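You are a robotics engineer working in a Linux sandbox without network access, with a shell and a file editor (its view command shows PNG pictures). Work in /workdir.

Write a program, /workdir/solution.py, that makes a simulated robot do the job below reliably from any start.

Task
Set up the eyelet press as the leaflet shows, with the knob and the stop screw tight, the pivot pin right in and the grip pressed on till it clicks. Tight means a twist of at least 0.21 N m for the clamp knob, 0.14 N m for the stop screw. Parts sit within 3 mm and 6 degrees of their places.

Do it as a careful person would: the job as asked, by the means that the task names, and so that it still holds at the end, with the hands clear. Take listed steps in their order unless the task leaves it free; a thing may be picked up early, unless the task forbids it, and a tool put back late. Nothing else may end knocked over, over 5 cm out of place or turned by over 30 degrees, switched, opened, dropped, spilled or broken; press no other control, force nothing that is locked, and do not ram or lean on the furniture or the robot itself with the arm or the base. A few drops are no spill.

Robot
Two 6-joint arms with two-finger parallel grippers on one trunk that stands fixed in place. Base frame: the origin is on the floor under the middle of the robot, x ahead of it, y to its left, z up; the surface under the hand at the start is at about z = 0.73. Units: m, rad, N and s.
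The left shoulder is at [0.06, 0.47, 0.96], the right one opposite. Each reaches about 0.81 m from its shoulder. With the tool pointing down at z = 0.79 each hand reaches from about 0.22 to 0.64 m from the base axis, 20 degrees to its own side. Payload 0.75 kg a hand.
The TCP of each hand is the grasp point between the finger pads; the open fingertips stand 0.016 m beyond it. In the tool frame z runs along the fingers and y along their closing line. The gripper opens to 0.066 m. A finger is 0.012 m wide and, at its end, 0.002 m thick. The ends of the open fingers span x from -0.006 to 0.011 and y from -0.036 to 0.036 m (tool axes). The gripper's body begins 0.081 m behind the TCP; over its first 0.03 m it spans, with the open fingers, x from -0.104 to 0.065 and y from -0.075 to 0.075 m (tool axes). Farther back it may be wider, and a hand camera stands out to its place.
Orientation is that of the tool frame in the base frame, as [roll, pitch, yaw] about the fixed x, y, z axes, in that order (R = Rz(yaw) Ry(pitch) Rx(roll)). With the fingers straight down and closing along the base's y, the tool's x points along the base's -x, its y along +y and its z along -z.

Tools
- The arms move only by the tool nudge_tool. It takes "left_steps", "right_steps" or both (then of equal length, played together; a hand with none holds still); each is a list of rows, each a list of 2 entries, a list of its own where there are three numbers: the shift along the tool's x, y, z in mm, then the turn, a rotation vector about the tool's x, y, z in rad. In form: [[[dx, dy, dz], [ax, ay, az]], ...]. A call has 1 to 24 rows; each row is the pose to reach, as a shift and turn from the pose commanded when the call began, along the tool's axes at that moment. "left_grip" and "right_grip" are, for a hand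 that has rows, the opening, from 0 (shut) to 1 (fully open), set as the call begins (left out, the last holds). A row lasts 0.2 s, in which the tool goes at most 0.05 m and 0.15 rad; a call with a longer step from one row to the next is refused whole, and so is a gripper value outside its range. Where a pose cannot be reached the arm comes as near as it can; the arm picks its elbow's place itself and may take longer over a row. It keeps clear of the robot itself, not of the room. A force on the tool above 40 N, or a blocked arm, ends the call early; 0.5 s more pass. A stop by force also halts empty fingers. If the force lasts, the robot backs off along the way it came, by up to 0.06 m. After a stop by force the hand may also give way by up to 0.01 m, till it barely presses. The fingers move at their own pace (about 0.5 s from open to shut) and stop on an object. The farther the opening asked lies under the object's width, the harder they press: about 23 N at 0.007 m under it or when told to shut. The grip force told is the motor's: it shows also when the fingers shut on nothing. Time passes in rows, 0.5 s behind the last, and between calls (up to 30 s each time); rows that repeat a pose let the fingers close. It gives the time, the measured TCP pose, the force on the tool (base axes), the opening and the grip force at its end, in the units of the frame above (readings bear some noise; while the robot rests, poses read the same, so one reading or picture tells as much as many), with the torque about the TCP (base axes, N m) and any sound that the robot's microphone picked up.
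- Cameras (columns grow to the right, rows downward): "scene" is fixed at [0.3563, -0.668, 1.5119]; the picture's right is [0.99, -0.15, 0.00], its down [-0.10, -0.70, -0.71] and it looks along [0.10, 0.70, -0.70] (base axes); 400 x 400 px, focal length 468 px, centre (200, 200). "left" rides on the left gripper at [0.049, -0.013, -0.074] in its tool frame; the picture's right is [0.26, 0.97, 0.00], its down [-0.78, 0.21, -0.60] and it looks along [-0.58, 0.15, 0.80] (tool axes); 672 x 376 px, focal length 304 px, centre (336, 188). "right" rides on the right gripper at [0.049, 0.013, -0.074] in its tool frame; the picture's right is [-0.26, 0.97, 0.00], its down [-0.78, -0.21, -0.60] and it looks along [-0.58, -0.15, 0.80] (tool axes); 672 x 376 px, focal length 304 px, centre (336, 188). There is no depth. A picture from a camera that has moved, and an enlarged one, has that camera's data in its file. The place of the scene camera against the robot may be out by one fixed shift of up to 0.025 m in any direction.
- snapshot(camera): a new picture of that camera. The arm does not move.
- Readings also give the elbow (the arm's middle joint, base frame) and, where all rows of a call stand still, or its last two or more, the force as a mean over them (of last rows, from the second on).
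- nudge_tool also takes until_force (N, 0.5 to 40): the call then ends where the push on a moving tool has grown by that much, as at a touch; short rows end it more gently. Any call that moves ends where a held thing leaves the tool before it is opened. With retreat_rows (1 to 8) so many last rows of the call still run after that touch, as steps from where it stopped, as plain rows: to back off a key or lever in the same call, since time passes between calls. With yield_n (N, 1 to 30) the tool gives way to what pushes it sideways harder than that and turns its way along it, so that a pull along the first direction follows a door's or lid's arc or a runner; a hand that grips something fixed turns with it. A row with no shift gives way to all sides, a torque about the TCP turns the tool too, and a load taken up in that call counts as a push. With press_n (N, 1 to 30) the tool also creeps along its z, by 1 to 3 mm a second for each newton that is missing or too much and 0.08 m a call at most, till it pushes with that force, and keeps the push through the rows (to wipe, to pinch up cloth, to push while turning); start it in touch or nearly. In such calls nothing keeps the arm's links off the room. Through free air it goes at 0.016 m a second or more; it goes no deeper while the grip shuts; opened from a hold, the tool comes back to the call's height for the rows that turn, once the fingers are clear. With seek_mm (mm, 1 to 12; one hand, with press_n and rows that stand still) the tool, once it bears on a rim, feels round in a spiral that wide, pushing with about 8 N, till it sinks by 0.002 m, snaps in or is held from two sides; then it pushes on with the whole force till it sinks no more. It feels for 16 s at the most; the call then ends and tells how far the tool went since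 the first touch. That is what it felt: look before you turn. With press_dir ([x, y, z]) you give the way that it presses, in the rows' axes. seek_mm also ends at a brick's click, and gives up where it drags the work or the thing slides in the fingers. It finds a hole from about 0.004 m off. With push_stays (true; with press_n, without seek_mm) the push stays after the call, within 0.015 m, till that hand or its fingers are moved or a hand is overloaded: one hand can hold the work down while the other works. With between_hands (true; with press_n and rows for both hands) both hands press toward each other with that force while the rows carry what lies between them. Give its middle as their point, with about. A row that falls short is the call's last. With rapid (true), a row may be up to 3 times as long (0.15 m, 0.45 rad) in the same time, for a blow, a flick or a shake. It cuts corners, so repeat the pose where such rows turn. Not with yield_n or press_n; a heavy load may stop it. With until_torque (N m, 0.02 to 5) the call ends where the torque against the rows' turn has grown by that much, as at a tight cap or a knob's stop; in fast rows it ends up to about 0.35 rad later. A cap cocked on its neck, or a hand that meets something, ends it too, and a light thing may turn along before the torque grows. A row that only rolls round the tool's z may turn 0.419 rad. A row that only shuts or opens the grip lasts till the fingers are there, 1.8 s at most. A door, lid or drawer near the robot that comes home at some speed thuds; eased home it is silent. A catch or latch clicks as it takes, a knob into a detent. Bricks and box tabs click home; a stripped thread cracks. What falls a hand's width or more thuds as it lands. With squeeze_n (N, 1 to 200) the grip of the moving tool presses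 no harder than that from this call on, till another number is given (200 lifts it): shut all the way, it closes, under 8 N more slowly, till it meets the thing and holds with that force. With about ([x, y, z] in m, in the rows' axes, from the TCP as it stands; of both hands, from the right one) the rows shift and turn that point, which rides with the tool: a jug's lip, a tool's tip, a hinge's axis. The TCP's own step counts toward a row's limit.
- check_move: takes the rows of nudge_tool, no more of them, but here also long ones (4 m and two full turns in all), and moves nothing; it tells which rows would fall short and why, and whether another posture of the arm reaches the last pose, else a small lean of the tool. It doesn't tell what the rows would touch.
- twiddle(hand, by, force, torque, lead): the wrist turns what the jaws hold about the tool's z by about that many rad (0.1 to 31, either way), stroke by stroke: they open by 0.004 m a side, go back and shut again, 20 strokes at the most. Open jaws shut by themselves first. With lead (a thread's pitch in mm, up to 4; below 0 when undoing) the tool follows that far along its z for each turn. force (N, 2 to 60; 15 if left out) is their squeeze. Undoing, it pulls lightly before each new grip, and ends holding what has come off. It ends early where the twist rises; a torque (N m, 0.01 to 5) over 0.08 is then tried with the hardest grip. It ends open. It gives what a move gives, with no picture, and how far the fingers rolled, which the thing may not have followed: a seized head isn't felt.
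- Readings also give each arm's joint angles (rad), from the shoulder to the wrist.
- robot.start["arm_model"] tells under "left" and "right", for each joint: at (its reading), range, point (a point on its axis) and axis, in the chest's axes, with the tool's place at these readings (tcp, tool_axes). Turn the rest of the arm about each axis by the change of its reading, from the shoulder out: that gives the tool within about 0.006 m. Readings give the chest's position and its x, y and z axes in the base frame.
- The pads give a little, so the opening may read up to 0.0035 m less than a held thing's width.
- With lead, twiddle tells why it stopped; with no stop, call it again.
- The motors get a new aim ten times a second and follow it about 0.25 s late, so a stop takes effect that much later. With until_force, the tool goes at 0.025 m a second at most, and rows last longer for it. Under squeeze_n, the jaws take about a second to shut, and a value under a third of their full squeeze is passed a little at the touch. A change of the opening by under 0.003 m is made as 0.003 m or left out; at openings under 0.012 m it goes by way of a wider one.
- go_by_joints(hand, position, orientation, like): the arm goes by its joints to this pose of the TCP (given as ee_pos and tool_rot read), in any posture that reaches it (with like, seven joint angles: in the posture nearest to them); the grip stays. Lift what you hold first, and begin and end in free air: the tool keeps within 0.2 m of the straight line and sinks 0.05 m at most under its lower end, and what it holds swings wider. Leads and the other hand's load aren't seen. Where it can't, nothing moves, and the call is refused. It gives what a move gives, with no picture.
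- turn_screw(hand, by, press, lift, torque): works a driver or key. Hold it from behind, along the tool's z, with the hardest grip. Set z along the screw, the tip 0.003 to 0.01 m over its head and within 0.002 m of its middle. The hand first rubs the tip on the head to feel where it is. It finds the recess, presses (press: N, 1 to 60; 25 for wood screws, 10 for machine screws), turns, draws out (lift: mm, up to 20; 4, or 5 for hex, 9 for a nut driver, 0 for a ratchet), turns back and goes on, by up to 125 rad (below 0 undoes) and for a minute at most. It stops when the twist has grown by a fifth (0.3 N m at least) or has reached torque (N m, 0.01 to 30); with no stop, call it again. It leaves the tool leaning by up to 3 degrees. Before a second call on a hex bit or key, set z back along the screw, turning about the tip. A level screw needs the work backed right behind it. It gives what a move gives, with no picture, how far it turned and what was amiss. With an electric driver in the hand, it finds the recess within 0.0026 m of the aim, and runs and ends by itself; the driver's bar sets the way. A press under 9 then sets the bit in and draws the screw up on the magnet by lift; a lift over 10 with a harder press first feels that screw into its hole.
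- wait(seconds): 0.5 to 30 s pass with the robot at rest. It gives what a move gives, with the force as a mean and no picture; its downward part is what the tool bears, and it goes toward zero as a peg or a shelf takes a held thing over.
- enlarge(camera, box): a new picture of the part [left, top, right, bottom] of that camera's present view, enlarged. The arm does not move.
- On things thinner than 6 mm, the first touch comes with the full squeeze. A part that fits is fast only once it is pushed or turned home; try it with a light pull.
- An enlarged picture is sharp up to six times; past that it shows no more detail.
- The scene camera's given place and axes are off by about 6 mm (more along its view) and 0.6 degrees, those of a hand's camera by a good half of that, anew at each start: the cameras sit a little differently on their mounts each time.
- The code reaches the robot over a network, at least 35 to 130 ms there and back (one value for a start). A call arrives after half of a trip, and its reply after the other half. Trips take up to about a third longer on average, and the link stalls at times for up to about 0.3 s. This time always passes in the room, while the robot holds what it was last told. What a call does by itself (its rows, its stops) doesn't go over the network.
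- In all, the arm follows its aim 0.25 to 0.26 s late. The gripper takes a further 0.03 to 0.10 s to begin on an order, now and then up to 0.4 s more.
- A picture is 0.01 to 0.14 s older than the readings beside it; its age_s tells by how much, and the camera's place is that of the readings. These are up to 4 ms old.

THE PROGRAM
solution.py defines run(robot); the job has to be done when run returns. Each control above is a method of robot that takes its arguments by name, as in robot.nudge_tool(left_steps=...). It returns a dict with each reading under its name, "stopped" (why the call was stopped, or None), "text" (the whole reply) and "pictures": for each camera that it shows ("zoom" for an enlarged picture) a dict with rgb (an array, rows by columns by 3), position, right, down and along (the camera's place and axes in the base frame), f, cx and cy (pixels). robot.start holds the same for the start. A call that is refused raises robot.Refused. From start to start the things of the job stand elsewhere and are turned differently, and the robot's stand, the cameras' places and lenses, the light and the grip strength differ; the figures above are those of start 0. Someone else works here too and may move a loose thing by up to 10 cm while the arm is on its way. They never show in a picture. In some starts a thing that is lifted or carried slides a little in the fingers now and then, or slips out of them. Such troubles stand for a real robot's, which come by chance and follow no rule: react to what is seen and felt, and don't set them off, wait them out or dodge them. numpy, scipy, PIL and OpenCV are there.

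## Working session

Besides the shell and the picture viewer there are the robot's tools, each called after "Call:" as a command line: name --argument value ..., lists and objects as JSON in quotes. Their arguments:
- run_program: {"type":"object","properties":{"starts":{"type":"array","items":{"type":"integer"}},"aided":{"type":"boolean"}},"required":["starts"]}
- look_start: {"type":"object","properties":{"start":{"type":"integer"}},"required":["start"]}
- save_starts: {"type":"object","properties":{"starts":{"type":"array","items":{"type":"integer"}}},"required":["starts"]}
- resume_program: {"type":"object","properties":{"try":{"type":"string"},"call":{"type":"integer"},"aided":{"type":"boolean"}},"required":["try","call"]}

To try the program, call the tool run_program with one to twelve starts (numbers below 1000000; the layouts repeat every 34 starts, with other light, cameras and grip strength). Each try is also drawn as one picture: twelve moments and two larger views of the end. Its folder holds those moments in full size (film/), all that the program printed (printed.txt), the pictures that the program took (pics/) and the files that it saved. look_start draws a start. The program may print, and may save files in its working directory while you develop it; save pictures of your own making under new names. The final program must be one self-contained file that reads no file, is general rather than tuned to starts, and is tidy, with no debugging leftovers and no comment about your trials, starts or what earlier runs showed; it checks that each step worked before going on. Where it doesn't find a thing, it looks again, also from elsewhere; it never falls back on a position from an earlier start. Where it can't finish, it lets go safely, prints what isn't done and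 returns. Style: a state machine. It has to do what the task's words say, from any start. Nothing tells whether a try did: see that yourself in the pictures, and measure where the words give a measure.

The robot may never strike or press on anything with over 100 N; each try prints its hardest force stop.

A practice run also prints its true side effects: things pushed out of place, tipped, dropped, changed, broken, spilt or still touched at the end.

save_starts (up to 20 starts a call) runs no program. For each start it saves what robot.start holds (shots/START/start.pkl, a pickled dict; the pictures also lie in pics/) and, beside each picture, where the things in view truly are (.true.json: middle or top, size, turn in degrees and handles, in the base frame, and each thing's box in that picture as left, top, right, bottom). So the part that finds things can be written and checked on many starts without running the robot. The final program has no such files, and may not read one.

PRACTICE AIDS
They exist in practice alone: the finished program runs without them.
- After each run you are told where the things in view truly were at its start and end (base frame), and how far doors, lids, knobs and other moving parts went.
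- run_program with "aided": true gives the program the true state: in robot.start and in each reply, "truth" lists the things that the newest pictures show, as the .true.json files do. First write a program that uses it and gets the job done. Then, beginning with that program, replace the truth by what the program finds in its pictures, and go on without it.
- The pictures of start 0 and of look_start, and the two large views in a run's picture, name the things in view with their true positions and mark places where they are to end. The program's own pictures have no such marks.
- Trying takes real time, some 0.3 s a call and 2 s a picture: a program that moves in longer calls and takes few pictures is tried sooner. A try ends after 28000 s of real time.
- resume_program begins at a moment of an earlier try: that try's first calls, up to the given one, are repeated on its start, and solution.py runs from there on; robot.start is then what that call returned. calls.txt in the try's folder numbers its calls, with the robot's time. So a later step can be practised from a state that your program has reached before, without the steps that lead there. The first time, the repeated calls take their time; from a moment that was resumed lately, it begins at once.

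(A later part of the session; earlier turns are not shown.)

```bash
cd /workdir && cat dev/strip.py && python dev/strip.py && wc solution.py
```

```text
"""Builds the final solution.py from src/ and lints it."""
import ast,builtins,glob,re,sys,collections
s=''.join(open(f).read() for f in sorted(glob.glob('/workdir/src/*.py')))
s=s.replace('def V(x):\n    return x\n\n\n','')
s=re.sub(r'(?<![\w.])V\((-?[\d.]+)\)',lambda m:m.group(1),s)
s=re.sub(r'^ *(note|show)\(.*\)\n','',s,flags=re.M)
s=open('/workdir/dev/head.txt').read()+s+'\n\ndef run(robot):\n    Job(robot).run()\n'
out=sys.argv[1] if len(sys.argv)>1 else '/workdir/solution.py'
open(out,'w').write(s)
t=ast.parse(s)
top={n.id for b in t.body if not isinstance(b,(ast.FunctionDef,ast.ClassDef)) for n in ast.walk(b) if isinstance(n,ast.Name) and isinstance(n.ctx,ast.Store)}
top|={b.name for b in t.body if isinstance(b,(ast.FunctionDef,ast.ClassDef))}
top|={(a.asname or a.name) for b in t.body if isinstance(b,(ast.Import,ast.ImportFrom)) for a in b.names}
loads={n.id for n in ast.walk(t) if isinstance(n,ast.Name) and isinstance(n.ctx,ast.Load)}
attrs={n.attr for n in ast.walk(t) if isinstance(n,ast.Attribute) and isinstance(n.ctx,ast.Load)}
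print('unused top:',sorted(top-loads-{'run'}))
fns=[b for b in t.body if isinstance(b,ast.FunctionDef)]+[m for b in t.body if isinstance(b,ast.ClassDef) for m in b.body if isinstance(m,ast.FunctionDef)]
print('unused methods:',[m.name for b in t.body if isinstance(b,ast.ClassDef) for m in b.body if isinstance(m,ast.FunctionDef) and m.name not in attrs and m.name[0]!='_'])
print('unused attrs:',sorted({n.attr for n in ast.walk(t) if isinstance(n,ast.Attribute) and isinstance(n.ctx,ast.Store)}-attrs))
for f in fns:
    st={n.id for n in ast.walk(f) if isinstance(n,ast.Name) and isinstance(n.ctx,ast.Store)}|{n.arg for n in ast.walk(f) if isinstance(n,ast.arg)}|{n.name for n in ast.walk(f) if isinstance(n,(ast.FunctionDef,ast.ExceptHandler)) and n is not f and n.name}
    ld={n.id for n in ast.walk(f) if isinstance(n,ast.Name) and isinstance(n.ctx,ast.Load)}
    if st-ld-{'_','self'}: print('unused in',f.name,st-ld-{'_','self'})
    if ld-st-top-set(dir(builtins)): print('UNDEFINED in',f.name,ld-st-top-set(dir(builtins)))
print(s.count('\n'),'lines; long:',[i+1 for i,l in enumerate(s.split('\n')) if len(l)>140])
unused top: []
unused methods: []
unused attrs: []
3133 lines; long: []
  3133  20992 164327 solution.py
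```

```bash
cd /workdir && cp solution.py dev/old/solution_067pre.py && cat src/e_plan.py
```

```text
# ---------------------------------------------------------------- planning

BENCH_Z = 0.73
STAND_X, STAND_Z = 0.18, 0.835
STAND = (boxes_shape((-200, STAND_X / MM, -600, 600, 0, STAND_Z / MM)), UPRIGHT)
EASY_LOW = np.array([-2.9, -1.6, 0.45, -2.93, 0.2, -2.9])
EASY_HIGH = np.array([2.9, 1.19, 2.95, 2.93, 2.08, 2.9])
LEVERS = np.array([0.5, 0.55, 0.45, 0.28, 0.3, 0.28])
CAMERA = {"left": pose(rot(np.array([-31.15, -23.99, 72.43]) * DEG), (0.0478, -0.0132, -0.0745)),
          "right": pose(rot(np.array([-25.67, -33.39, 100.78]) * DEG), (0.0483, 0.0124, -0.0753))}


@lru_cache(maxsize=64)
def hand_balls(hand, width_mm):
    """Rows (x, y, z, radius) in the tool's axes that cover the gripper."""
    balls = []
    for z in (16.5, 13, 9, 4, -2, -9, -17, -27, -38, -50, -62, -75):
        back, front = np.interp(z, (-75, -51, 16.5), (-24, -27, -3.3)), np.interp(z, (-75, -50, -38, 16.5), (22, 27, 18, 7))
        inner, outer = 0.09 * (16.5 - z), np.interp(z, (-60, -41, -26, 16.5), (27.5, 25.5, 20, 1.6))
        for x in np.linspace(back, front, 3 if z > -5 else 5):
            balls += [(x, side * (width_mm / 2 + y), z, np.clip((2 - z) / 11, 0, 3.5)) for y in (inner, outer) for side in (1, -1)]
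    balls += [(x * (19 if abs(y) < 50 else 9), y, -94, 15) for x in (-1, 1) for y in range(-63, 64, 18)]
    balls += [(-10, 0, z, 33) for z in (-122, -145, -170)] + [(0, 0, -198, 36), (-48, 0, -127, 17)]
    balls += [(x, y, z, 13) for x, z in ((-98, -108), (-103, -119), (-86, -115), (-73, -126)) for y in (-12, 0, 12)]
    balls += [(53, 14 * SIDE[hand], -83, 14), (36, 12 * SIDE[hand], -90, 9), (-31, 0, -96, 12)]
    return np.array(balls) * MM


def body_balls(hand, q, width, held=None):
    """Centres and radii of the balls that cover an arm, and what it holds, at the joint angles q."""
    points, _, T = joint_frames(hand, q)
    balls = hand_balls(hand, round(width / MM))
    if held is not None:
        balls = np.vstack([balls, np.c_[held, np.zeros(len(held))]])
    limbs = np.vstack([np.linspace(points[2], points[4], 9)[1:], np.linspace(points[1], points[2], 6)[2:]])
    return np.vstack([apply(T, balls[:, :3]), limbs]), np.r_[balls[:, 3], np.full(len(limbs), 0.04)]


def off_stand(P):
    """Distance of an arm's balls from the stand, whose plate juts over the bench, and, but for the upper arm's, from the arms' feet."""
    feet = np.maximum(np.hypot(P[:, 0] - 0.06, np.abs(P[:, 1]) - 0.47) - 0.075, P[:, 2] - 0.97)
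    feet[-4:] = 1
    beneath = np.minimum(P[:, 0] - STAND_X + 0.035, STAND_Z - 0.065 - P[:, 2])
    beyond = P[:, ::2] - (STAND_X, STAND_Z)
    plate = np.where(beyond.min(1) > 0, np.hypot(*beyond.T), beyond.max(1))
    return np.minimum(np.maximum(plate, beneath), feet)


def strain(q, slack=0.0):
    """A cost that grows as a posture nears the ends of the arm's range."""
    if not comfortable(q, slack):
        return math.inf
    excess = np.maximum([q[1] - 1, 0.95 - q[2], q[2] - 2.6, 0.6 - q[4], q[4] - 1.8, abs(q[3]) - 2.2, abs(q[5]) - 2.5], 0)
    return 8 * excess @ excess + 220 * max(0.65 + 3 * slack - q[2], 0) ** 2 + 0.3 * q[3] ** 2 + 0.05 * q[5] ** 2


def comfortable(q, slack=0.0):
    """Whether a posture keeps off the joint limits, the stretched elbow and the straight wrist."""
    return q is not None and (q > EASY_LOW + slack).all() and (q < EASY_HIGH - slack).all()


class Space:
    """The free space of one arm: obstacles are (shape, pose) pairs, which it may brush so deep, and rival is the other arm's balls."""

    def __init__(self, hand, obstacles, width, held=None, rival=None, brush=0.0):
        self.hand, self.width, self.held, self.rival, self.brush, self.unbrushed = hand, width, held, rival, brush, None
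        self.obstacles = [(shape, inv(T), apply(T, shape.middle)) for shape, T in obstacles]

    def room(self, q, width=None):
        """The smallest gap between the arm and anything else."""
        P, r = body_balls(self.hand, q, self.width if width is None else width, self.held)
        least = min((P[:, 2] - r).min() - BENCH_Z, (off_stand(P) - r).min(), 0.06)
        for shape, back, middle in self.obstacles:
            near = np.linalg.norm(P - middle, axis=1) - r < shape.radius + max(least, 0)
            if near.any():
                least = min(least, (shape.distance(apply(back, P[near])) - r[near]).min())
        if self.rival is not None:
            least = min(least, (cdist(P, self.rival[0]) - r[:, None] - self.rival[1]).min() - 0.008)
        return least

    def crowding(self, q, width, least=0.001):
        """A cost that grows as the arm nears other things; infinite where it would touch one."""
        P, r = body_balls(self.hand, q, width)
        gaps = [P[:, 2] - r - BENCH_Z, off_stand(P) - r - 0.005]
        if min(g.min() for g in gaps) < least:
            return math.inf
        for shape, back, middle in self.obstacles:
            near = np.linalg.norm(P - middle, axis=1) - r < shape.radius + 0.012
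            if near.any():
                gaps.append(np.ones(len(P)))
                gaps[-1][near] = shape.distance(apply(back, P[near])) - r[near] + self.brush * (shape is not self.unbrushed)
        if self.rival is not None:
            gaps.append((cdist(P, self.rival[0]) - self.rival[1]).min(1) - r - 0.008)
        gaps = np.array(gaps)
        gaps = np.r_[gaps[:, r < 0.005].min(1), gaps[:, r >= 0.005].min(1) / 2]
        return np.exp(-gaps / 0.0025).sum() * 4 if gaps.min() > least else math.inf

    def passable(self, a, b, margin):
        n = int(np.abs((b - a) * [0.6, 0.6, 0.5, 0.2, 0.25, 0.12]).sum() / 0.015) + 2
        order = sorted(range(1, n), key=lambda i: -(i & -i))
        return all(self.room(a + (b - a) * i / n) > margin for i in order)

    def raised(self, q, height):
        """A posture above q, drawn toward the shoulder as far as the arm's length demands."""
        T = forward(self.hand, q)
        inward = unit((SHOULDER[self.hand] - T[:3, 3]) * [1, 1, 0])
        for draw in (0, 0.04, 0.08, 0.15):
            above = inverse(self.hand, shifted(T, EZ * height + inward * draw))
            if comfortable(above) and np.abs(above - q).max() < 1.5:
                return above
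        return q - [0, 2 * height, 0, 0, 0, 0]

    def escape(self, q, margin):
        """Postures that lead from q by short steps to where there is more room."""
        path = [q]
        while len(path) < 8 and (room := self.room(path[-1])) < 1.3 * margin:
            T, options = forward(self.hand, path[-1]), []
            for d in itertools.product((-1, 0, 1), (-1, 0, 1), (1, 0)):
                step, beyond = (inverse(self.hand, shifted(T, unit(d) * length)) for length in (0.01, 0.03))
                if comfortable(step) and comfortable(beyond) and np.abs(step - path[-1]).max() < 0.3:
                    gain = self.room(step) - room
                    options.append((min(gain, 10 * gain) + (self.room(beyond) - room) / 2, step))
            gain, step = max(options, key=lambda option: option[0], default=(0, q))
            if gain < 0.001:
                break
            path.append(step)
        return path

    def skim(self, a, b, margin):
        """A posture, if there is one, up to which a part can be carried low, where a fall does little harm."""
        A, B = forward(self.hand, a), forward(self.hand, b)
        for share in (0.9, 0.75, 0.6, 0.45, 0.3) * bool(self.held is not None and B[2, 3] > A[2, 3] + 0.04):
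            q = inverse(self.hand, shifted(A, gap(A, B)[0] * (share, share, 0)))
            if comfortable(q) and self.room(q) > margin and self.passable(a, q, 0.8 * margin):
                if self.passable(q, self.raised(q, 0.16), margin):
                    return [q]
        return []

    def route(self, a, b, margin):
        """Postures that lead from a to b through free space, the closer together the less room there is; or None."""
        out, back = self.escape(a, margin), self.escape(b, margin)
        out += self.skim(out[-1], back[-1], margin)
        between = self.connect(out[-1], back[-1], margin)
        if between is None:
            return None
        path = [a]
        for q in out[1:] + between + back[-2::-1]:
            while (left := norm((q - path[-1]) * LEVERS)) > 1e-6:
                path.append(path[-1] + (q - path[-1]) * min(1, np.clip(1.2 * self.room(path[-1]), 0.007, 0.034) / left))
        return path[1:-1] + [b]

    def connect(self, a, b, margin):
        """Corners of a way from a to b that keeps the margin, as far as its ends allow; or None."""
        least = min(self.room(a), self.room(b))
        margin = min(margin, 0.8 * least - 0.0005, least - 0.0005)
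        if self.passable(a, b, margin):
            return [b]
        for height in (0.04, 0.09, 0.16, 0.24):
            path = [a, self.raised(a, height), self.raised(b, height), b]
            if all(self.passable(p, q, margin) for p, q in zip(path, path[1:])):
                return path[1:]
        return self.explore(a, b, margin) or self.explore(a, b, min(margin, margin / 2))

    def explore(self, a, b, margin):
        """Grows a random tree from each end until the two meet."""
        rng = np.random.default_rng(1)
        low = np.maximum(np.minimum(a, b) - [0.6, 0.9, 0.6, 0.8, 0.5, 0.8], EASY_LOW)
        high = np.minimum(np.maximum(a, b) + [0.3, 0.1, 0.6, 0.8, 0.5, 0.8], EASY_HIGH)
        trees = [[[a]], [[b]]]
        for k in range(1500):
            own, other = trees[k % 2], trees[1 - k % 2]
            aim = rng.uniform(low, high)
            branch = min(own, key=lambda p: norm(p[-1] - aim))
            tip = branch[-1] + (aim - branch[-1]) * min(1, rng.uniform(0.1, 0.6) / norm(aim - branch[-1]))
            if self.room(tip) > margin and self.passable(branch[-1], tip, margin):
                own.append(branch + [tip])
                mate = min(other, key=lambda p: norm(p[-1] - tip))
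                if self.passable(tip, mate[-1], margin):
                    path = own[-1] + mate[::-1]
                    return (path[::-1] if k % 2 else path)[1:]
        return None
```

```bash
cd /workdir && cat src/k_work.py
```

```text
# ------------------------------------------------------------------ handling

LIFT = EZ * 0.035
# The lever stays in its place only once the pin is in, so the two hands fit them together.
MATES = {"lever": "pin", "pin": "lever"}
# The least twist that counts as tight, the threads' pitch, and how far above its seat a thread catches.
TWISTS, PITCH, THREAD = {"knob": 0.21, "screw": 0.14}, 0.001, 0.0061
# Close to the robot's stand the shoe can be held only by its front half, and so is let go this far before its seat.
STARTED = 0.015
# The tilts in which a part may be put down on the bench.
LAID = {"shoe": (0,), "die": (0, 62), "knob": (90, 180), "screw": (90, 180), "spring": (0, 90), "ram": (86,), "lever": (90,),
        "pin": (85, 180), "grip": (90,)}


class Handler(Cell):
    """Takes parts up and puts them down."""

    def __init__(self, robot):
        super().__init__(robot)
        self.placed, self.trodden, self.last_seen, self.booked = set(), np.zeros((0, 2)), {}, {}
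        self.brush, self.pickups = collections.Counter(), {}

    def holder(self, name):
        return next((hand for hand, (held, _) in self.held.items() if held == name), None)

    def frame(self, name):
        """The press's pose as it is implied by what a part goes into."""
        host, press = SEATS[name].host, self.calibration.press
        if host not in self.placed:
            return press
        return matched(host, self.things[host], press @ SEATS[host].T) @ inv(SEATS[host].T)

    def ground(self):
        """The edges of the stretch of bench on which things have been seen to stand."""
        corners = [apply(T, np.vstack(SHAPES[n].pieces)[::3])[:, :2] for n, T in self.things.items() if n in RESTS]
        corners += [self.trodden, apply(self.calibration.press, [(-0.2, -0.12, 0), (-0.2, 0.25, 0), (0.05, 0, 0)])[:, :2]]
        hull = ConvexHull(np.vstack(corners))
        self.trodden = hull.points[hull.vertices]
        return hull.equations

    def stations(self, name, count, goal, drop):
        """Places where a part may be put down: at so many clear spots for each hand, and as many for both."""
        edges, shape = self.ground(), SHAPES[name]
        taken = self.obstacles([name])
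        if name != "shoe" and "shoe" not in self.placed:
            taken.append((SHAPES["shoe"], shifted(SEATS["shoe"].before(self.calibration.press, 0.08), -EZ * 0.014)))

        def room(P):
            inside = -(P[:, :2] @ edges[:, :2].T + edges[:, 2]).max(1)
            return np.min([s.distance(apply(inv(T), P)) for s, T in taken] + [3 * inside + 0.06], axis=0)

        cells = np.array([(x, y, BENCH_Z + 0.005) for x in np.arange(0.28, 0.62, 0.01) for y in np.arange(-0.4, 0.45, 0.01)])
        tight = np.maximum(0.07 + shape.radius - room(cells), 0) ** 2 * 40 + np.maximum(0.33 - cells[:, 0], 0)
        tight += 2 * np.maximum(-0.15 - apply(inv(self.calibration.press), cells)[:, 0], 0)
        reach = [np.abs(np.linalg.norm((cells - SHOULDER[hand])[:, :2], axis=1) - 0.42) for hand in HANDS]
        turns = [rot(EZ * yaw * DEG) @ rot(EY * tilt * DEG) for tilt in LAID[name] + (100,) * (name == "die" and count > 1)
                 for yaw in range(0, 360, 30 if tilt % 180 or name == "shoe" else 360)]
        places = []
        for far in (reach + [np.maximum(*reach)]) * count:
            spot = cells[(tight + far).argmin()]
            tight += 10 * (np.linalg.norm(cells - spot, axis=1) < 0.055)
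            for R in turns:
                if room(apply(laid(name, R, spot), shape.P[::len(shape.P) // 60])).min() > 0.008:
                    places.append(Place(shifted(laid(name, R, spot), EZ * drop), [LIFT], goal=goal))
                    for roll in (-1, 1) * (name == "lever" and not goal):
                        places.append(Place(laid(name, R @ rot(EZ * roll * 90 * DEG), spot), [LIFT]))
                        tipped = shifted(laid(name, R @ rot(EZ * roll * 52 * DEG), spot), EZ * 0.005)
                        places.append(Place(tipped, [LIFT], slant=0.8, settles=places[-1]))
        return places

    def spaces(self, name, *without):
        """The free space of each hand that is at liberty to handle a part."""
        rival = self.steadying and self.body(self.steadying)
        return {hand: Space(hand, self.obstacles((name,) + without), OPEN, None, rival, self.brush[name])
                for hand in HANDS if self.held.get(hand, [name])[0] == name}

    def way_back(self, name):
        """The shift that takes a part out of its seat, or None if it is not in there."""
        seat, frame = SEATS[name], self.frame(name)
        way, d = frame[:3, :3] @ seat.way, gap(matched(name, self.things[name], frame @ seat.T), frame @ seat.T)[0]
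        return way * (d @ way - seat.entry) if -0.004 < d @ way < seat.rim and norm(np.cross(d, way)) < 0.004 else None

    def resting_place(self, name):
        """Where a part lies. It leaves its seat the way it came, and near the press it is lifted no higher than need be."""
        T = self.things[name]
        if self.way_back(name) is not None:
            return Place(T, [self.way_back(name)], slant=0.75, turn=-12 * DEG * (name in TWISTS and T[2, 2] > 0.995))
        cramped = SHAPES["press"].distance(apply(inv(self.calibration.press), [middle(name, T)]))[0] < 0.03
        lift = EZ * 0.05 if name == "ram" else EZ * (0.022 if name == "knob" else 0.013) if cramped else LIFT
        rolls = (0, -8, 8, -15, 15) if name == "lever" else (0, -5, 5) if name in TURNED and self.brush[name] else (0,)
        return Place(T, [lift], slant=0.75, rolls=np.multiply(rolls, DEG))

    def plan(self, name, aside=False, without=(), drop=0.0):
        """Stances that bring a part to its seat, or only out of the way; more places on the bench are tried as need be."""
        frame, seat = self.frame(name), SEATS[name]
        hand = self.holder(name)
        held = hand and (hand, Hold(squared(name, self.held[hand][1]), self.arms[hand].width + 0.001, planned=False))
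        spaces = self.spaces(name, *without)
        release = STARTED if name == "shoe" and frame[0, 3] < STAND_X + 0.215 else seat.release
        out, chain = frame[:3, :3] @ seat.way * (release - seat.entry), []
        for count in (0, 1, 4):
            places = [] if held else [self.resting_place(name)]
            places += self.stations(name, count, aside, drop)
            if not aside:
                places.append(Place(seat.offered(frame, release), [out] + [out + EZ * 0.02] * (name == "shoe"), seat.hands,
                                    slant=2, seated=True, rival=self.booked.get(MATES.get(name)), turn=8 * DEG * (name == "screw")))
            if any(place.goal for place in places):
                cost, chain = cheapest_chain(name, places, spaces, held)
                if cost < (18, 36)[count > 0] - 8 * bool(held):
                    break
        if chain and name in MATES and not aside:
            last = chain[-1]
            self.booked[name] = body_balls(last.hand, last.q, last.opening)
        return chain

    def plan_past_others(self, name):
        """A part and its stances: this one, or first a loose one that lies on it, in its way in or in the hands' way."""
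        seat, frame = SEATS[name], self.frame(name)
        loose = [other for other in SEATS if other in self.things and other != name and other not in self.placed]
        swept = [(seat.before(frame, d), 0.004) for d in np.linspace(0, seat.entry, 4)]
        if name in self.things:
            swept += [(shifted(self.things[name], EZ * rise), 0.0015) for rise in (0.005, 0.015)]

        def clearance(other):
            P = apply(self.things[other], SHAPES[other].P[::9])
            return min(SHAPES[name].distance(apply(inv(T), P)).min() - margin for T, margin in swept)

        loose.sort(key=clearance)
        for other in itertools.takewhile(lambda other: clearance(other) < 0, loose):
            if chain := self.plan(other, aside=True):
                return other, chain
        own = self.plan(name)
        if not own or max(stance.cost for stance in own) > 12:
            near = [other for other in loose if clearance(other) < 0.09]
            for other in near:
                easier = self.plan(name, without=[other] if own else near)
                if easier and (not own or max(stance.cost for stance in easier) < 8) and (chain := self.plan(other, aside=True)):
                    return other, chain
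        return name, own

    def make_room(self, name):
        """Lets the fingers brush what is near a part; a part that lies close to the assumed backdrop shows that it is farther off."""
        self.brush[name] = min(self.brush[name] + 0.0015, 0.006)
        zone = self.things["backdrop"]
        if name in self.things and SHAPES["backdrop"].distance(apply(inv(zone), [middle(name, self.things[name])]))[0] < 0.05:
            self.things["backdrop"] = zone @ pose(None, (0.025, 0, -0.012))

    def aimed(self, name, stance):
        """The tool's pose for a stance, by the latest sight of the part, which has to agree with the plan."""
        T = matched(name, spun(self.things[name], stance.roll), stance.T @ stance.hold.G) @ inv(stance.hold.G)
        if norm(gap(T, stance.T)[0]) > 0.006 or norm(gap(T, stance.T)[1]) > 10 * DEG:
            raise Trouble("the " + name + " lies otherwise than was thought")
        return T

    def forget(self, name):
        self.last_seen[name] = self.things.pop(name)
        self.certainty.pop(name, None)

    def refresh(self, hand, name):
        """Looks closely at a resting part. If it is gone it is forgotten, and so is a board that has gone with it."""
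        if self.sharpen(hand, name):
            return
        for board in [board for board in BOARDS if board in self.things]:
            under = [(SHAPES[board], self.things[board])]
            load = [part for part in SEATS if part in self.things and floor_under(middle(part, self.things[part]), under) > BENCH_Z]
            if name in load and not self.sharpen(hand, board):
                for thing in set(load + [board]) - {name}:
                    self.forget(thing)
        self.forget(name)
        raise Trouble("the " + name + " is not where it was")

    def view_afresh(self, hand, name):
        if name == "lever" or not self.in_sight(hand, name):
            self.visit(hand, middle(name, self.things[name]), 0.17 + SHAPES[name].radius, without=[name])
        self.refresh(hand, name)

    def approach(self, hand, T, out, opening):
        """Clears the other hand away and brings this one, so far open, to where a straight line leads in to the pose T."""
        self.park(OTHER[hand])
        self.withdraw(hand)
        self.arms[hand].opening = opening
        self.travel(hand, inverse(hand, shifted(T, out)))
        self.way_out[hand] = (T, out, opening)

    def rake(self, name):
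        """Pushes a part along the bench with shut fingertips if only so it can be gripped; tells whether it did.

        The spot that it is pushed to should serve even if it turns on the way.
        """
        P, spaces, others, options = self.things[name], self.spaces(name), self.obstacles([name]), []
        if lowest(name, P) > BENCH_Z + 0.005 or best_grasp(name, P, [LIFT], spaces)[1]:
            return False
        for length, angle in itertools.product((0.022, 0.045, 0.08), range(0, 360, 30)):
            shift = rot(EZ * angle * DEG) @ EX * length
            swept = np.vstack([apply(P, SHAPES[name].P[::20]) + shift * share for share in (0.25, 0.5, 0.75, 1)])
            end = apply(inv(self.calibration.press), middle(name, P) + shift)
            if on_workplace(end) and end[0] > -0.22 and min(s.distance(apply(inv(T), swept)).min() for s, T in others) > 0.002:
                ends = [shifted(turned(P, EZ * turn * DEG, middle(name, P)), shift) for turn in (0, -40, 40)]
                costs = [best_grasp(name, T, [LIFT], spaces)[0] for T in ends]
                if min(costs) < math.inf and (stance := best_rake(name, P, shift, spaces)):
                    note("rake option", length, angle, np.array(costs), stance.cost)
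                    options.append((-np.minimum(costs, 80).mean() / 2 - stance.cost - 40 * length, stance))
        for stance in best_of(options, 1):
            hand, arm, stroke, out = stance.hand, self.arms[stance.hand], stance.place.exits[0], -stance.T[:3, 2] * 0.035
            end = shifted(stance.T, stroke - unit(stroke) * RAKE_RUN_UP)
            note("rake", hand, stance.cost, stroke / MM, stance.T[:3, 2], stance.T[:3, 1])
            self.approach(hand, stance.T, out, 0)
            arm.settle(stance.T, FINGERTIP, (0.002, 0.002, 0.001))
            arm.line(shifted(stance.T, stroke), end, free=False, pace=0.002)
            self.way_out[hand] = (end, out, 0)
            self.things[name] = shifted(P, stroke - unit(stroke) * RAKE_RUN_UP / 2)
            self.certainty.pop(name, None)
            self.withdraw(hand)
            self.view_afresh(hand, name)
        return bool(options)

    def seize(self, name, stance):
        """Comes to a part in two stages, looking at each, and grips it; gives the tool's pose."""
        hand, arm, T = stance.hand, self.arms[stance.hand], stance.T
        self.park(OTHER[hand])
        self.withdraw(hand)
        arm.opening = OPEN
        if name == "lever":
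            self.view_afresh(hand, name)
            self.aimed(name, stance)
        self.travel(hand, inverse(hand, shifted(T, stance.back * 0.06)))
        self.way_out[hand] = (T, stance.back * 0.06, stance.opening)
        for distance in (0.024, 0):
            if self.in_sight(hand, name):
                self.refresh(hand, name)
            T = self.aimed(name, stance)
            arm.opening = stance.opening
            arm.line(shifted(T, stance.back * (distance + 0.002)))
        arm.settle(T, PINCH, (0.0015, 0.0015, 0.001))
        note("at part", (inv(T) @ arm.tool())[:3, 3] / MM)
        before = inv(arm.tool()) @ spun(self.things[name], stance.roll)
        arm.grip(0)
        note("gripped", name, arm.width / MM, arm.reply[hand + "_finger_force"])
        if abs(arm.width - stance.hold.width) > 0.005:
            raise Trouble("the fingers missed the " + name)
        if name == "lever" and abs(arm.width - stance.hold.width) > 0.0022:
            self.things[name] = spun(self.things[name], 90 * DEG)
            raise Trouble("the lever's width shows that it lies on another side")
        self.held[hand] = (name, shifted(before, EY * (middle(name, stance.hold.G) - middle(name, before))[1]))
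        self.pickups[name] = Stance(hand, stance.hold, T, Place(self.things.pop(name), stance.place.exits))
        self.pickups[name].opening, self.pickups[name].back = stance.opening, stance.back
        del self.way_out[hand]
        return T

    def take(self, name, stance):
        """Lifts a part, turning it first if it stands in a thread; if it has to be taken again, another hold will be preferred."""
        stance.hold.cost += 1.5
        T = turned(self.seize(name, stance), -EZ * stance.place.turn, stance.place.P[:3, 3])
        if stance.place.turn:
            self.arms[stance.hand].line(T, free=False)
        self.way_out[stance.hand] = (T, stance.place.exits[0], stance.opening)
        self.withdraw(stance.hand)
        self.check_held(stance.hand)

    def check_grip(self, hand):
        """Makes sure, by an arm's last readings, that neither hand has lost its part."""
        for holder, (name, _) in self.held.items():
            if self.arms[hand].reply[holder + "_grip_width"] < EMPTY:
                raise Trouble("the " + name + " has slipped out")

    def check_held(self, hand, view=None):
        """Makes sure that a part is still in the fingers, and measures how it sits there."""
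        self.check_grip(hand)
        if not self.inspect(hand, view):
            raise Trouble("the " + self.held[hand][0] + " is not made out in the fingers")

    def let_go(self, stance):
        """Opens the fingers and draws the hand away."""
        arm, (name, G) = self.arms[stance.hand], self.held.pop(stance.hand)
        self.things[name] = arm.tool() @ G
        self.certainty.pop(name, None)
        self.way_out[stance.hand] = (arm.tool(), stance.back * 0.06, stance.opening)
        self.park(OTHER[stance.hand])
        self.withdraw(stance.hand)

    def carried(self, hand, P, like):
        """The tool's pose, near like, that gives the held part the pose P."""
        name, G = self.held[hand]
        return matched(name, P, like @ G) @ inv(G)

    def put(self, stance):
        """Lays the held part on the bench, and lets go as well if it meets the bench early."""
        hand, arm, P = stance.hand, self.arms[stance.hand], stance.T @ stance.hold.G
        name = self.held[hand][0]
        self.park(OTHER[hand])
        self.travel(hand, inverse(hand, shifted(stance.T, stance.place.exits[-1])))
        self.check_grip(hand)
        self.inspect(hand)
        T = self.carried(hand, P, stance.T)
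        self.way_out[hand] = (T, LIFT, stance.opening)
        descent = arm.postures([shifted(T, EZ * 0.004)], arm.angles())
        with contextlib.suppress(Trouble):
            arm.follow(descent, 0.008)
            arm.line(shifted(T, -EZ * 0.0005), pace=0.003, free=False)
        self.let_go(stance)
        self.things[name] = matched(name, stance.place.settles.P, self.things[name])
        self.view_afresh(hand, name)
```

```bash
cd /workdir && sed -n 1,215p src/i_sight.py
```

```text
# ----------------------------------------------------------------- looking

MIDDLE = np.array([0.46, 0.02, BENCH_Z])
ZONES = ("unknown", "clutter", "backdrop", "leaflet")


def nearer_hand(point):
    return "left" if point[1] > 0 else "right"


class Cell:
    """The two arms, and what is known about the things before them."""

    def __init__(self, robot):
        self.robot, self.calibration = robot, Calibration()
        self.things, self.certainty, self.held, self.neutral, self.arms = {}, {}, {}, {}, {}
        self.arms.update({hand: Arm(robot, hand, self.calibration, self.held, self.arms) for hand in HANDS})
        self.rng, self.dead_ends, self.steadying, self.way_out = np.random.default_rng(0), [], None, {}

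    def obstacles(self, without=()):
        known = dict(self.things)
        if self.calibration.press is None:
            known["unknown"] = pose(None, MIDDLE)
        else:
            known["press"] = self.calibration.press
        return [(SHAPES[name], T) for name, T in known.items() if name not in without]

    def held_points(self, hand):
        if hand not in self.held:
            return None
        name, T = self.held[hand]
        return apply(T, SHAPES[name].P[::len(SHAPES[name].P) // 120])

    def body(self, hand):
        return body_balls(hand, self.arms[hand].angles(), self.arms[hand].width, self.held_points(hand))

    def space(self, hand):
        width = self.arms[hand].width if hand in self.held else max(self.arms[hand].width, self.arms[hand].opening)
        return Space(hand, self.obstacles(), width, self.held_points(hand), self.body(OTHER[hand]))

    def withdraw(self, hand):
        """Goes out of a tight spot in a straight line, as far as the arm can, with the fingers open unless they carry a part."""
        if hand in self.way_out:
            arm, (T, shift, opening) = self.arms[hand], self.way_out.pop(hand)
            if hand not in self.held and arm.told < opening:
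                arm.relax()
                arm.grip(opening)
            left = norm(shift) - gap(T, arm.tool())[0] @ unit(shift)
            for length in np.arange(left, 0.004, -0.01):
                with contextlib.suppress(Trouble):
                    arm.line(shifted(arm.tool(), unit(shift) * length), pace=0.01, free=False)
                    return

    def travel(self, hand, q, margin=0.025):
        """Takes an arm to a posture through free space, more slowly with a part in hand; fingers that lack room open only there."""
        arm, opening = self.arms[hand], self.arms[hand].opening
        self.withdraw(hand)
        if opening > arm.told and self.space(hand).room(arm.angles()) < 0.004:
            arm.opening = arm.told
        path = None if q is None else self.space(hand).route(arm.angles(), q, margin)
        if path is None:
            raise Trouble("the " + hand + " arm finds no free way")
        arm.follow(path, 0.02 if hand in self.held else 0.035)
        if opening > arm.opening:
            arm.grip(opening)

    def waiting(self, hand):
        """A posture out of the other arm's way; a hand that carries something stays low over the bench."""
        for z, x in itertools.product((0.08, 0.12, 0.18) * (hand in self.held), (-0.08, -0.02, -0.14)):
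            spot = apply(self.calibration.press, (x, -0.27 * SIDE[hand], z))
            q = inverse(hand, pose(tool_axes(heading(spot - SHOULDER[hand]), 0.15), spot))
            if comfortable(q) and self.space(hand).room(q) > 0.025:
                return q
        return PARKED

    def park(self, hand):
        if hand != self.steadying and norm(self.arms[hand].angles() - self.waiting(hand)) > 0.2:
            self.travel(hand, self.waiting(hand))

    def look(self, hand, point=None, radius=0.05):
        """A picture from a hand's camera, enlarged round a point if one is given."""
        arm = self.arms[hand]
        if point is None:
            picture = self.robot.snapshot(camera=hand)["pictures"][hand]
        else:
            lens = self.robot.start["pictures"][hand]
            size, c = np.array(lens["rgb"].shape[1::-1]), apply(inv(arm.camera()), point)
            depth = max(c[2], 0.02)
            span = np.rint(size * np.clip(2 * radius * lens["f"] / depth / size[1], 1 / 6, 1))
            corner = np.clip(np.rint(np.array([lens["cx"], lens["cy"]]) + lens["f"] * c[:2] / depth - span / 2), 0, size - span)
            picture = self.robot.enlarge(camera=hand, box=np.r_[corner, corner + span].astype(int).tolist())["pictures"]["zoom"]
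        arm.read_camera(picture)
        return View(picture, arm.camera(), [(jaws_shape(arm.width), inv(self.calibration.mount[hand]))])

    def screens(self, hand, without=()):
        """Everything that may stand between a hand's camera and what it looks at."""
        other = self.arms[OTHER[hand]]
        held = [(SHAPES[name], self.arms[h].tool() @ T) for h, (name, T) in self.held.items() if name not in without]
        solid = self.obstacles(tuple(without) + ZONES)
        return solid + held + [(jaws_shape(other.width), other.tool()), (SHAPES["palm"], other.tool())]

    def vantage(self, hand, point, distance, side=EZ, firmness=3.0, without=(), room=0.035):
        """A posture from which the hand's camera sees a point, as nearly as may be from that side."""
        mount, here, options = self.calibration.mount[hand], self.arms[hand].angles(), []
        gaze = unit((0.5 * SIDE[hand], -0.3, 1) if hand in self.held else (0, -0.22, 1))
        for _ in range(1500):
            R = tool_axes(heading(point - SHOULDER[hand]) + self.rng.uniform(-1.7, 1.7), self.rng.uniform(-0.6, 1.6))
            R = R @ rot(EZ * self.rng.normal() * 0.8)
            sight, stretch = R @ mount[:3, :3] @ gaze, self.rng.uniform(-0.1, 0.9) ** 3
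            q = inverse(hand, pose(R, point - R @ mount[:3, 3] - sight * distance * (1 + stretch)))
            if comfortable(q, 0.05):
                options.append((firmness * norm(sight + unit(side)) + 2 * stretch + 0.25 * norm(q - here), q))
        space, screens = self.space(hand), self.screens(hand, without) + [STAND]
        around = point + np.vstack([np.eye(3), -np.eye(3)[:2]]) * 0.006
        for _, q in sorted(options, key=lambda option: option[0]):
            eye = (forward(hand, q) @ mount)[:3, 3]
            if space.room(q) > room and not any(s.hides(apply(inv(T), around), apply(inv(T), eye), 0).any() for s, T in screens):
                return q
        return None

    def visit(self, hand, *args, **options):
        """Takes a hand to a vantage, with empty fingers open so that they hide little; tells whether there was one."""
        self.withdraw(hand)
        if hand not in self.held:
            self.arms[hand].opening = OPEN
        q = self.vantage(hand, *args, **options)
        if q is not None:
            self.travel(hand, q)
        return q is not None

    def measure_mount(self, hand, views):
        """Finds where the camera sits on the hand from how it sees the fingers."""
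        jaws = jaws_shape(self.arms[hand].width)
        views = [view.moved(CAMERA[hand], ()) for view in views]
        starts = [pose(None, np.array(d) * MM) for d in itertools.product(range(-10, 11, 2), range(-10, 11, 2), range(-14, 15, 2))]
        starts = best_of([(views[-1].match(jaws, T, blur=4), T) for T in starts], 8)
        fit = max((fit_edges(jaws, T, views[-2:], spread(0.008, 0.005), (), (7, 4, 2), UPRIGHT, 200) for T in starts),
                  key=lambda f: f.support)
        fit = fit_edges(jaws, fit.T, views, spread(0.008, 0.006), (), (2, 1.5, 1), UPRIGHT)
        if fit.support > 0.45:
            self.calibration.mount[hand] = inv(fit.T) @ CAMERA[hand]
            self.calibration.mount_seen[hand] = (self.calibration.mount[hand], spread(0.0003, 0.004))
        note("mount", hand, fit.support, fit.T[:3, 3] / MM)

    def search_press(self, hand, view):
        """Tries the press on each large blue patch of a picture."""
        press, fits = SHAPES["press"], [Fit(UPRIGHT)]
        _, red, yellow = tints(cv2.blur(view.rgb, (3, 3)), self.neutral[hand])
        for centre, _ in blobs((red < -0.2) & (yellow < -0.08), 250)[:3]:
            spot, guesses = view.on_level(centre, BENCH_Z + 0.045), []
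            if norm(spot - MIDDLE) < 0.45:
                for yaw in np.arange(-64, 73, 8) * DEG:
                    R = rot(EZ * yaw)
                    guesses.append(slid(view, press, pose(R, spot - R @ (-0.005, 0.025, 0.045)), 30))
                fits += [fit_edges(press, T, [view], spread(0.02, 0.08), (), (8, 6, 4, 3, 2, 1.5, 1), most=400)
                         for T in best_of(guesses, 5)]
        return max(fits, key=lambda f: f.support * min(1, f.count / 200))

    def sight_press(self, hand, views, rough=False):
        """Fits the press in pictures taken from one posture and so corrects the calibration and the pictures' pose."""
        arm, press, T = self.arms[hand], SHAPES["press"], self.calibration.press
        others = self.screens(hand, ["press"])
        fit = fit_edges(press, T, views[:1], spread(0.003, 0.012), others, (5, 3, 2), most=400)
        if rough or fit.support < 0.55:
            eye, axis = views[0].T[:3, 3], views[0].T[:3, 2]
            guesses = [slid(views[0], press, shifted(turned(T, axis * roll * DEG, eye), axis * depth), 55 if rough else 25, others, 2.5)
                       for roll in ((-7.5, -5, -2.5, 0, 2.5, 5, 7.5) if rough else (0,)) for depth in (-0.01, 0, 0.01)]
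            fit = max([fit] + [fit_edges(press, G, views[:1], spread(0.02, 0.08), others, (8, 6, 4, 3, 2), most=400)
                               for G in best_of(guesses, 4 if rough else 2)], key=lambda f: f.support)
        fit = fit_edges(press, fit.T, views, spread(0.005, 0.03), others, (2.5, 1.5, 1))
        good = fit.support > 0.5 and fit.count > 100
        note("press", hand, fit.support, fit.count, (apply(fit.T, (0, 0, 0.08)) - apply(T, (0, 0, 0.08))) / MM)
        show("press", views[0], [(press, fit.T)], others, not good)
        if good:
            self.calibration.add(hand, arm.q, views[0].T, fit)
            for view in views:
                view.T = arm.camera()
        return good

    def find_press(self, hand):
        """Looks down on the bench from high up until the press is made out."""
        views = []
        for x, y in ((0, 0), (0, -0.15), (0, 0.15), (-0.1, 0), (0.08, 0)):
            spot = MIDDLE + (x, y, 0) if self.calibration.press is None else self.calibration.press[:3, 3] + (x / 2, y / 2, 0)
            if self.visit(hand, spot, 0.44, (-0.35, -0.15 * SIDE[hand], 1), without=["press"]):
                views.append(self.look(hand))
                self.neutral[hand] = bench_colour(views[-1])
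                self.measure_mount(hand, views[-2:])
                view = views[-1].moved(self.arms[hand].camera(), [(jaws_shape(OPEN), inv(self.calibration.mount[hand]))])
                fit = self.search_press(hand, view)
                note("search", hand, fit.support, fit.count)
                show("search", view, [(SHAPES["press"], fit.T)])
                if fit.support > 0.52 and fit.count > 150:
                    self.calibration.add(hand, self.arms[hand].q, view.T, fit)
                    return
        raise Trouble("the press was not found")

    def calibrate(self, hand):
        """Views the press from several sides, from afar at first; gives the pictures."""
        seen, views = 0, []
        for distance, side in ((0.4, (-0.8, 0.5, 1)), (0.36, (0, 0.6, 1)), (0.33, (-0.7, -0.3, 1)), (0.28, (-0.1, 0, 1)),
                               (0.26, (-0.2, 1.2, 1)), (0.24, (-1.2, 0.8, 1)), (0.24, (-1.1, -0.3, 1))):
            spot = apply(self.calibration.press, (-0.01, 0.01, 0.07))
            if self.visit(hand, spot, distance, np.multiply(side, (1, -SIDE[hand], 1)), without=["press"], room=0.045):
                views.append(self.look(hand))
                seen += self.sight_press(hand, views[-1:], rough=seen < 3)
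        if seen < 4:
            raise Trouble("the " + hand + " camera does not make out the press")
        self.measure_mount(hand, views[-5:])
        self.calibration.solve()
        return views

    def roam(self, centre, spread_by):
```

```bash
cd /workdir && cat src/n_job.py
```

```text
# ------------------------------------------------------------------- the job

# The forces with which a part is pushed home while it is held, and afterwards with the fingertips.
PUSHES = {"shoe": (3,), "pin": (4, 7, 10), "grip": (8, 11, 14)}
POKES = {"shoe": (1.5, 3), "pin": (2, 5, 9), "grip": range(4, 35, 3)}
# The part that, once fitted, keeps another from being taken out.
LOCKS = {"shoe": "knob", "die": "ram", "spring": "ram", "ram": "lever"}
# The job is given up after so many troubles with one part, or so many stops by force.
PATIENCE, MOST_KNOCKS = 22, 15


class Job(Finisher):
    """The state machine: each state does one step and gives the state that follows."""

    def __init__(self, robot):
        super().__init__(robot)
        self.part, self.moving, self.hand = "shoe", None, "left"
        self.secured, self.checked, self.unseen, self.unfelt, self.unwanted = set(), set(), set(), set(), set()
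        self.calibrated, self.reviewed = False, False
        self.searches, self.repeats, self.troubles = (collections.Counter() for _ in range(3))

    def run(self):
        state, last = self.calibrating, None
        while state:
            note("STATE", state.__name__, self.part)
            try:
                state = state()
            except Exception as trouble:
                if str(trouble) != last:
                    print("Trouble while fitting the", self.part + ":", (last := str(trouble))[:80])
                note("TROUBLE", trouble, "" if isinstance(trouble, Trouble) else traceback.format_exc())
                self.troubles[self.part] += 1
                state = self.recovering
            if state and (self.troubles[self.part] > PATIENCE or sum(arm.knocks for arm in self.arms.values()) > MOST_KNOCKS):
                state = self.finishing

    def calibrating(self):
        views = []
        for arm in self.arms.values():
            arm.reset()
        for hand in HANDS:
            self.park(OTHER[hand])
            self.find_press(hand)
            self.things = dict.fromkeys(("clutter", "backdrop"), self.calibration.press)
            views += self.calibrate(hand)
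        self.things["leaflet"] = leaflet_pose(views, self.calibration.press)
        self.calibrated = True
        return self.choosing

    def missing(self):
        """The things that are to be looked for: all for a while, and the part that is due until it is found."""
        return [name for name in BOARDS[::-1] + tuple(SEATS) if name not in self.things and not self.holder(name)
                and (self.searches[name] < 2 or name in (self.part, MATES.get(self.part)))]

    def choosing(self):
        """Goes through the parts in the leaflet's order, and at the end checks them all once more."""
        due = [name for name in SEATS if name not in self.checked]
        if not due and not self.reviewed:
            self.checked, self.reviewed = set(), True
            return self.choosing
        if not due:
            return self.finishing
        self.part = "pin" if self.steadying else due[0]
        if "knob" in self.placed - self.secured and "die" not in self.things and not self.held and self.shortfall("shoe") > 0.0035:
            return self.restoring
        if self.part in self.placed:
            return self.checking
        if self.missing():
            self.unwanted = set(SEATS)
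        self.unwanted = {name for name in self.unwanted if self.holder(name)}
        if self.unwanted:
            return self.unloading
        if self.missing():
            return self.searching
        self.things.pop("clutter", None)
        return self.fetching

    def searching(self):
        """Looks for what is missing; a part that got lost may also have dropped back to where it was, or into its seat."""
        names = self.missing()
        name = names[0]
        names = [name] if name in BOARDS else names
        if name in self.last_seen:
            places = [self.last_seen[name]] + [stance.place.P for part, stance in self.pickups.items() if part == name]
            places += [self.things[board] @ T for part, (board, T) in STOWED.items() if part == name and board in self.things]
            hole = self.frame("die") @ SEATS["die"].T
            if not any(self.confirm(name, Fit(T), cocked(hole) * (name == "die" and norm(gap(hole, T)[0]) < 0.02)) for T in places[:2]):
                self.survey(names, middle(name, places[0]), 0.07 * (1 + self.searches[name]))
        else:
            centre = apply(self.calibration.press, (-0.05, -0.25 if name == "rest" else 0.24, 0))
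            self.survey(names, centre, 0.17 * (1 + self.searches[name]))
        for sought in names:
            self.searches[sought] = 0 if sought in self.things else self.searches[sought] + 1
        if name in self.things:
            if name in TWISTS and self.way_back(name) is not None and self.things[name][2, 2] > 0.995:
                self.placed.add(name)
            return self.choosing
        self.troubles[self.part] += 2 * (name in (self.part, MATES.get(self.part)))
        if name == self.part != "lever" and name in self.last_seen:
            self.things[name] = self.frame(name) @ SEATS[name].T
            self.placed.add(name)
        raise Trouble("the " + name + " was not found")

    def next_moves(self):
        """The part to handle now and its stances. The pin has to be in hand before the lever goes to its seat."""
        if self.part != "lever":
            return self.plan_past_others(self.part)
        if self.holder("pin"):
            chain = self.plan("pin")
            return self.plan_past_others("lever") if len(chain) == 1 else ("pin", chain)
        name, chain = self.plan_past_others("lever")
        return self.plan_past_others("pin") if name == "lever" and 0 < len(chain) < 3 else (name, chain)

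    def fetching(self):
        """Makes the next move toward holding the part that is due before its seat."""
        self.moving, chain = self.next_moves()
        note("PLAN", self.moving, " | ".join("%s c%.1f+%.1f t%.0f" % (s.hand[0], s.cost, s.hold.cost, math.acos(min(1, -s.T[2, 2])) / DEG) for s in chain))
        if not chain:
            return self.making_room
        self.hand, self.stances[self.moving] = chain[0].hand, chain[0]
        if chain[0].place.seated:
            return self.inserting
        if self.holder(self.moving):
            self.put(chain[0])
        else:
            self.troubles[self.part] += 0.25
            self.take(self.moving, chain[0])
            self.unwanted = set() if chain[-1].place.seated else {self.moving}
        return self.choosing

    def making_room(self):
        """Eases the way for a part that cannot be handled, by gentle means first; a mate then books its stance before the other."""
        name = self.moving
        if self.brush["die"] > 0.002 and "knob" in self.placed - self.secured and self.repeats["knob"] < 2:
            return self.clearing
        if self.brush[name] > 0.002 and not self.held and self.rake(name):
            self.troubles[self.part] += 2
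            return self.choosing
        self.unwanted, self.booked = set(SEATS), {}
        self.make_room(name)
        if name in MATES:
            self.plan(name)
        raise Trouble("there is no way to handle the " + name)

    def clearing(self):
        """Takes the knob out again, if it only stands in its thread, when it leaves no room to put the die back."""
        self.repeats["knob"] += 1
        self.unwanted = set(SEATS)
        loose = not self.held and self.measure("knob", self.hand, math.inf) and self.shortfall("knob") > THREAD - 0.0012
        if loose and (chain := self.plan("knob", aside=True)):
            self.moving = "knob"
            self.placed.remove("knob")
            self.take("knob", chain[0])
        return self.choosing

    def restoring(self):
        """Takes the knob out of a shoe that it has knocked back; the shoe is pushed home anew once the die is in it again."""
        self.placed.remove("knob")
        self.checked, self.secured = self.checked | {"shoe"}, self.secured | {"shoe"}
        self.things["knob"] = SEATS["knob"].before(self.frame("knob"), THREAD)
        self.forget("knob")
        if self.confirm("knob", Fit(self.last_seen["knob"])) and (chain := self.plan("knob", aside=True)):
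            self.moving, self.unwanted = "knob", {"knob"}
            self.take("knob", chain[0])
            return self.unloading
        return self.choosing

    def unloading(self):
        """Lays a held part on a clear spot of the bench, or else puts it back where it was; the ram would roll if it were dropped."""
        self.steadying, self.moving = None, max(self.unwanted)
        hand = self.holder(self.moving)
        self.withdraw(hand)
        for drop in (0,) if self.moving == "ram" else (0, 0.003, 0.008):
            if chain := self.plan(self.moving, aside=True, drop=drop):
                break
        self.check_grip(hand)
        self.put(chain[0] if chain else self.pickups[self.moving])
        return self.choosing

    def inserting(self):
        """Moves the part into its seat; one that has shifted in the fingers gets a new plan."""
        try:
            self.stances[self.part] = self.insert(self.stances[self.part])
        except Shifted:
            note("TROUBLE shifted")
            self.troubles[self.part] += 1
            return self.choosing
        if self.part != "lever":
            return self.releasing
        self.steadying = self.hand
        return self.choosing

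    def releasing(self):
        """Pushes the part home, if it is one that is pushed, and lets go of it."""
        arm, stance = self.arms[self.hand], self.stances[self.part]
        for force in () if self.part == "shoe" and self.release(stance) > STARTED / 2 else PUSHES.get(self.part, ()):
            if arm.clicked() or self.part == "pin" and self.misfit(self.hand)[0] < 0.0008:
                break
            if self.push(stance, 0, force):
                break
        self.placed.add(self.part)
        self.secured = self.secured | {self.part} if arm.clicked() and self.part == "grip" else self.secured - {self.part}
        self.let_go(stance)
        self.checked -= {"die"} if self.part == "knob" else set()
        return self.choosing

    def checking(self):
        """Looks whether the part sits as it should, and decides what it still needs."""
        name = self.part
        self.unseen.discard(name)
        locked = LOCKS.get(name) in self.placed
        if not self.measure(name, self.hand, 0.0022 if locked else math.inf):
            if locked or name in self.secured - {"shoe", "pin"} or self.reviewed and name == "lever":
                self.checked.add(name)
                self.unseen.add(name)
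                return self.choosing
            undone = {name, "pin", "grip"} if name == "lever" else {name}
            self.placed, self.checked = self.placed - undone, self.checked - undone
            self.forget(name)
            raise Trouble("the " + name + " is not in its seat")
        if self.steadying and self.shortfall(name) < 0.014:
            return self.handing_over
        if name not in self.secured:
            if name in TWISTS:
                return self.tightening
            if name == "grip" or name in POKES and self.shortfall(name) > 0.0007:
                return self.pressing
        if self.shortfall(name) > (0.0014 if name in (*TWISTS, "pin") else 0.0022):
            self.secured.discard(name)
            self.placed -= {name} - set(TWISTS) - set(POKES)
            raise Trouble("the " + name + " is not right in")
        if name == "grip" and norm(self.sway()) > 0.0013 + 0.0003 * self.repeats["lever"] ** 2:
            return self.straightening
        self.checked.add(name)
        if name == "die" and "knob" not in self.placed and self.shortfall("shoe") > 0.0007:
            self.checked.remove("shoe")
            self.secured.discard("shoe")
        return self.choosing

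    def handing_over(self):
        """Leaves the lever to the pin, unless the pin has gone under it and lifted it."""
        self.inspect(self.steadying)
        if norm(self.misfit(self.steadying)[1]) > 0.007:
            self.placed.remove("pin")
            raise Trouble("the pin has missed the lever's eye")
        self.part, self.hand, self.steadying = "lever", self.steadying, None
        return self.releasing

    def tightening(self):
        """Tightens a thread, and once more if the joints' friction hid the twist the first time."""
        if self.tighten(self.part):
            self.unfelt.discard(self.part)
        elif self.part not in self.unfelt:
            self.unfelt.add(self.part)
            return self.checking
        self.secured |= {self.part, SEATS[self.part].host}
        self.checked -= {"die"} if self.part == "knob" else set()
        return self.checking

    def pressing(self):
        """Presses the part home with the fingertips, harder each time that it has to be done again."""
        self.repeats[self.part] += 1
        if not self.poke(self.part, np.minimum(np.multiply(POKES[self.part], self.repeats[self.part]), 34)) and self.part == "grip":
            raise Trouble("the grip has not clicked")
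        self.secured.add(self.part)
        return self.checking

    def straightening(self):
        self.repeats["lever"] += 1
        self.straighten()
        return self.checking

    def recovering(self):
        """Finds out what the hands still hold and gets them clear; the part that gave trouble will be taken up afresh."""
        for hand, (name, _) in list(self.held.items()):
            self.arms[hand].grip(0)
            if self.arms[hand].width < EMPTY:
                self.things[name] = self.arms[hand].tool() @ self.held.pop(hand)[1]
                if name == self.at_seat != "lever":
                    self.placed.add(name)
                else:
                    self.forget(name)
        if self.steadying and not (self.holder("lever") and "pin" in self.placed):
            self.steadying, self.unwanted = None, set(MATES)
        self.unwanted.add(self.moving)
        self.checked -= {"die", "spring"} if self.part == "ram" else {SEATS[self.part].host} - self.secured
        for hand in set(HANDS) - {self.steadying}:
            self.withdraw(hand)
        return self.choosing if self.calibrated else self.calibrating

    def finishing(self):
        """Lays down what the hands still hold, takes them clear of the press and reports."""
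        self.steadying = None
        for hand in HANDS * 2:
            try:
                if hand in self.held:
                    self.unwanted = {self.held[hand][0]}
                    self.unloading()
                self.park(hand)
            except Exception as trouble:
                print("The", hand, "hand was held up on its way clear:", trouble)
                self.held.pop(hand, None)
                self.arms[hand].opening = OPEN
        due = [name for name in SEATS if name not in self.checked - self.unseen - self.unfelt]
        print("Not fitted, or not confirmed: " + ", ".join(due) if due else "The press is set up.")
```

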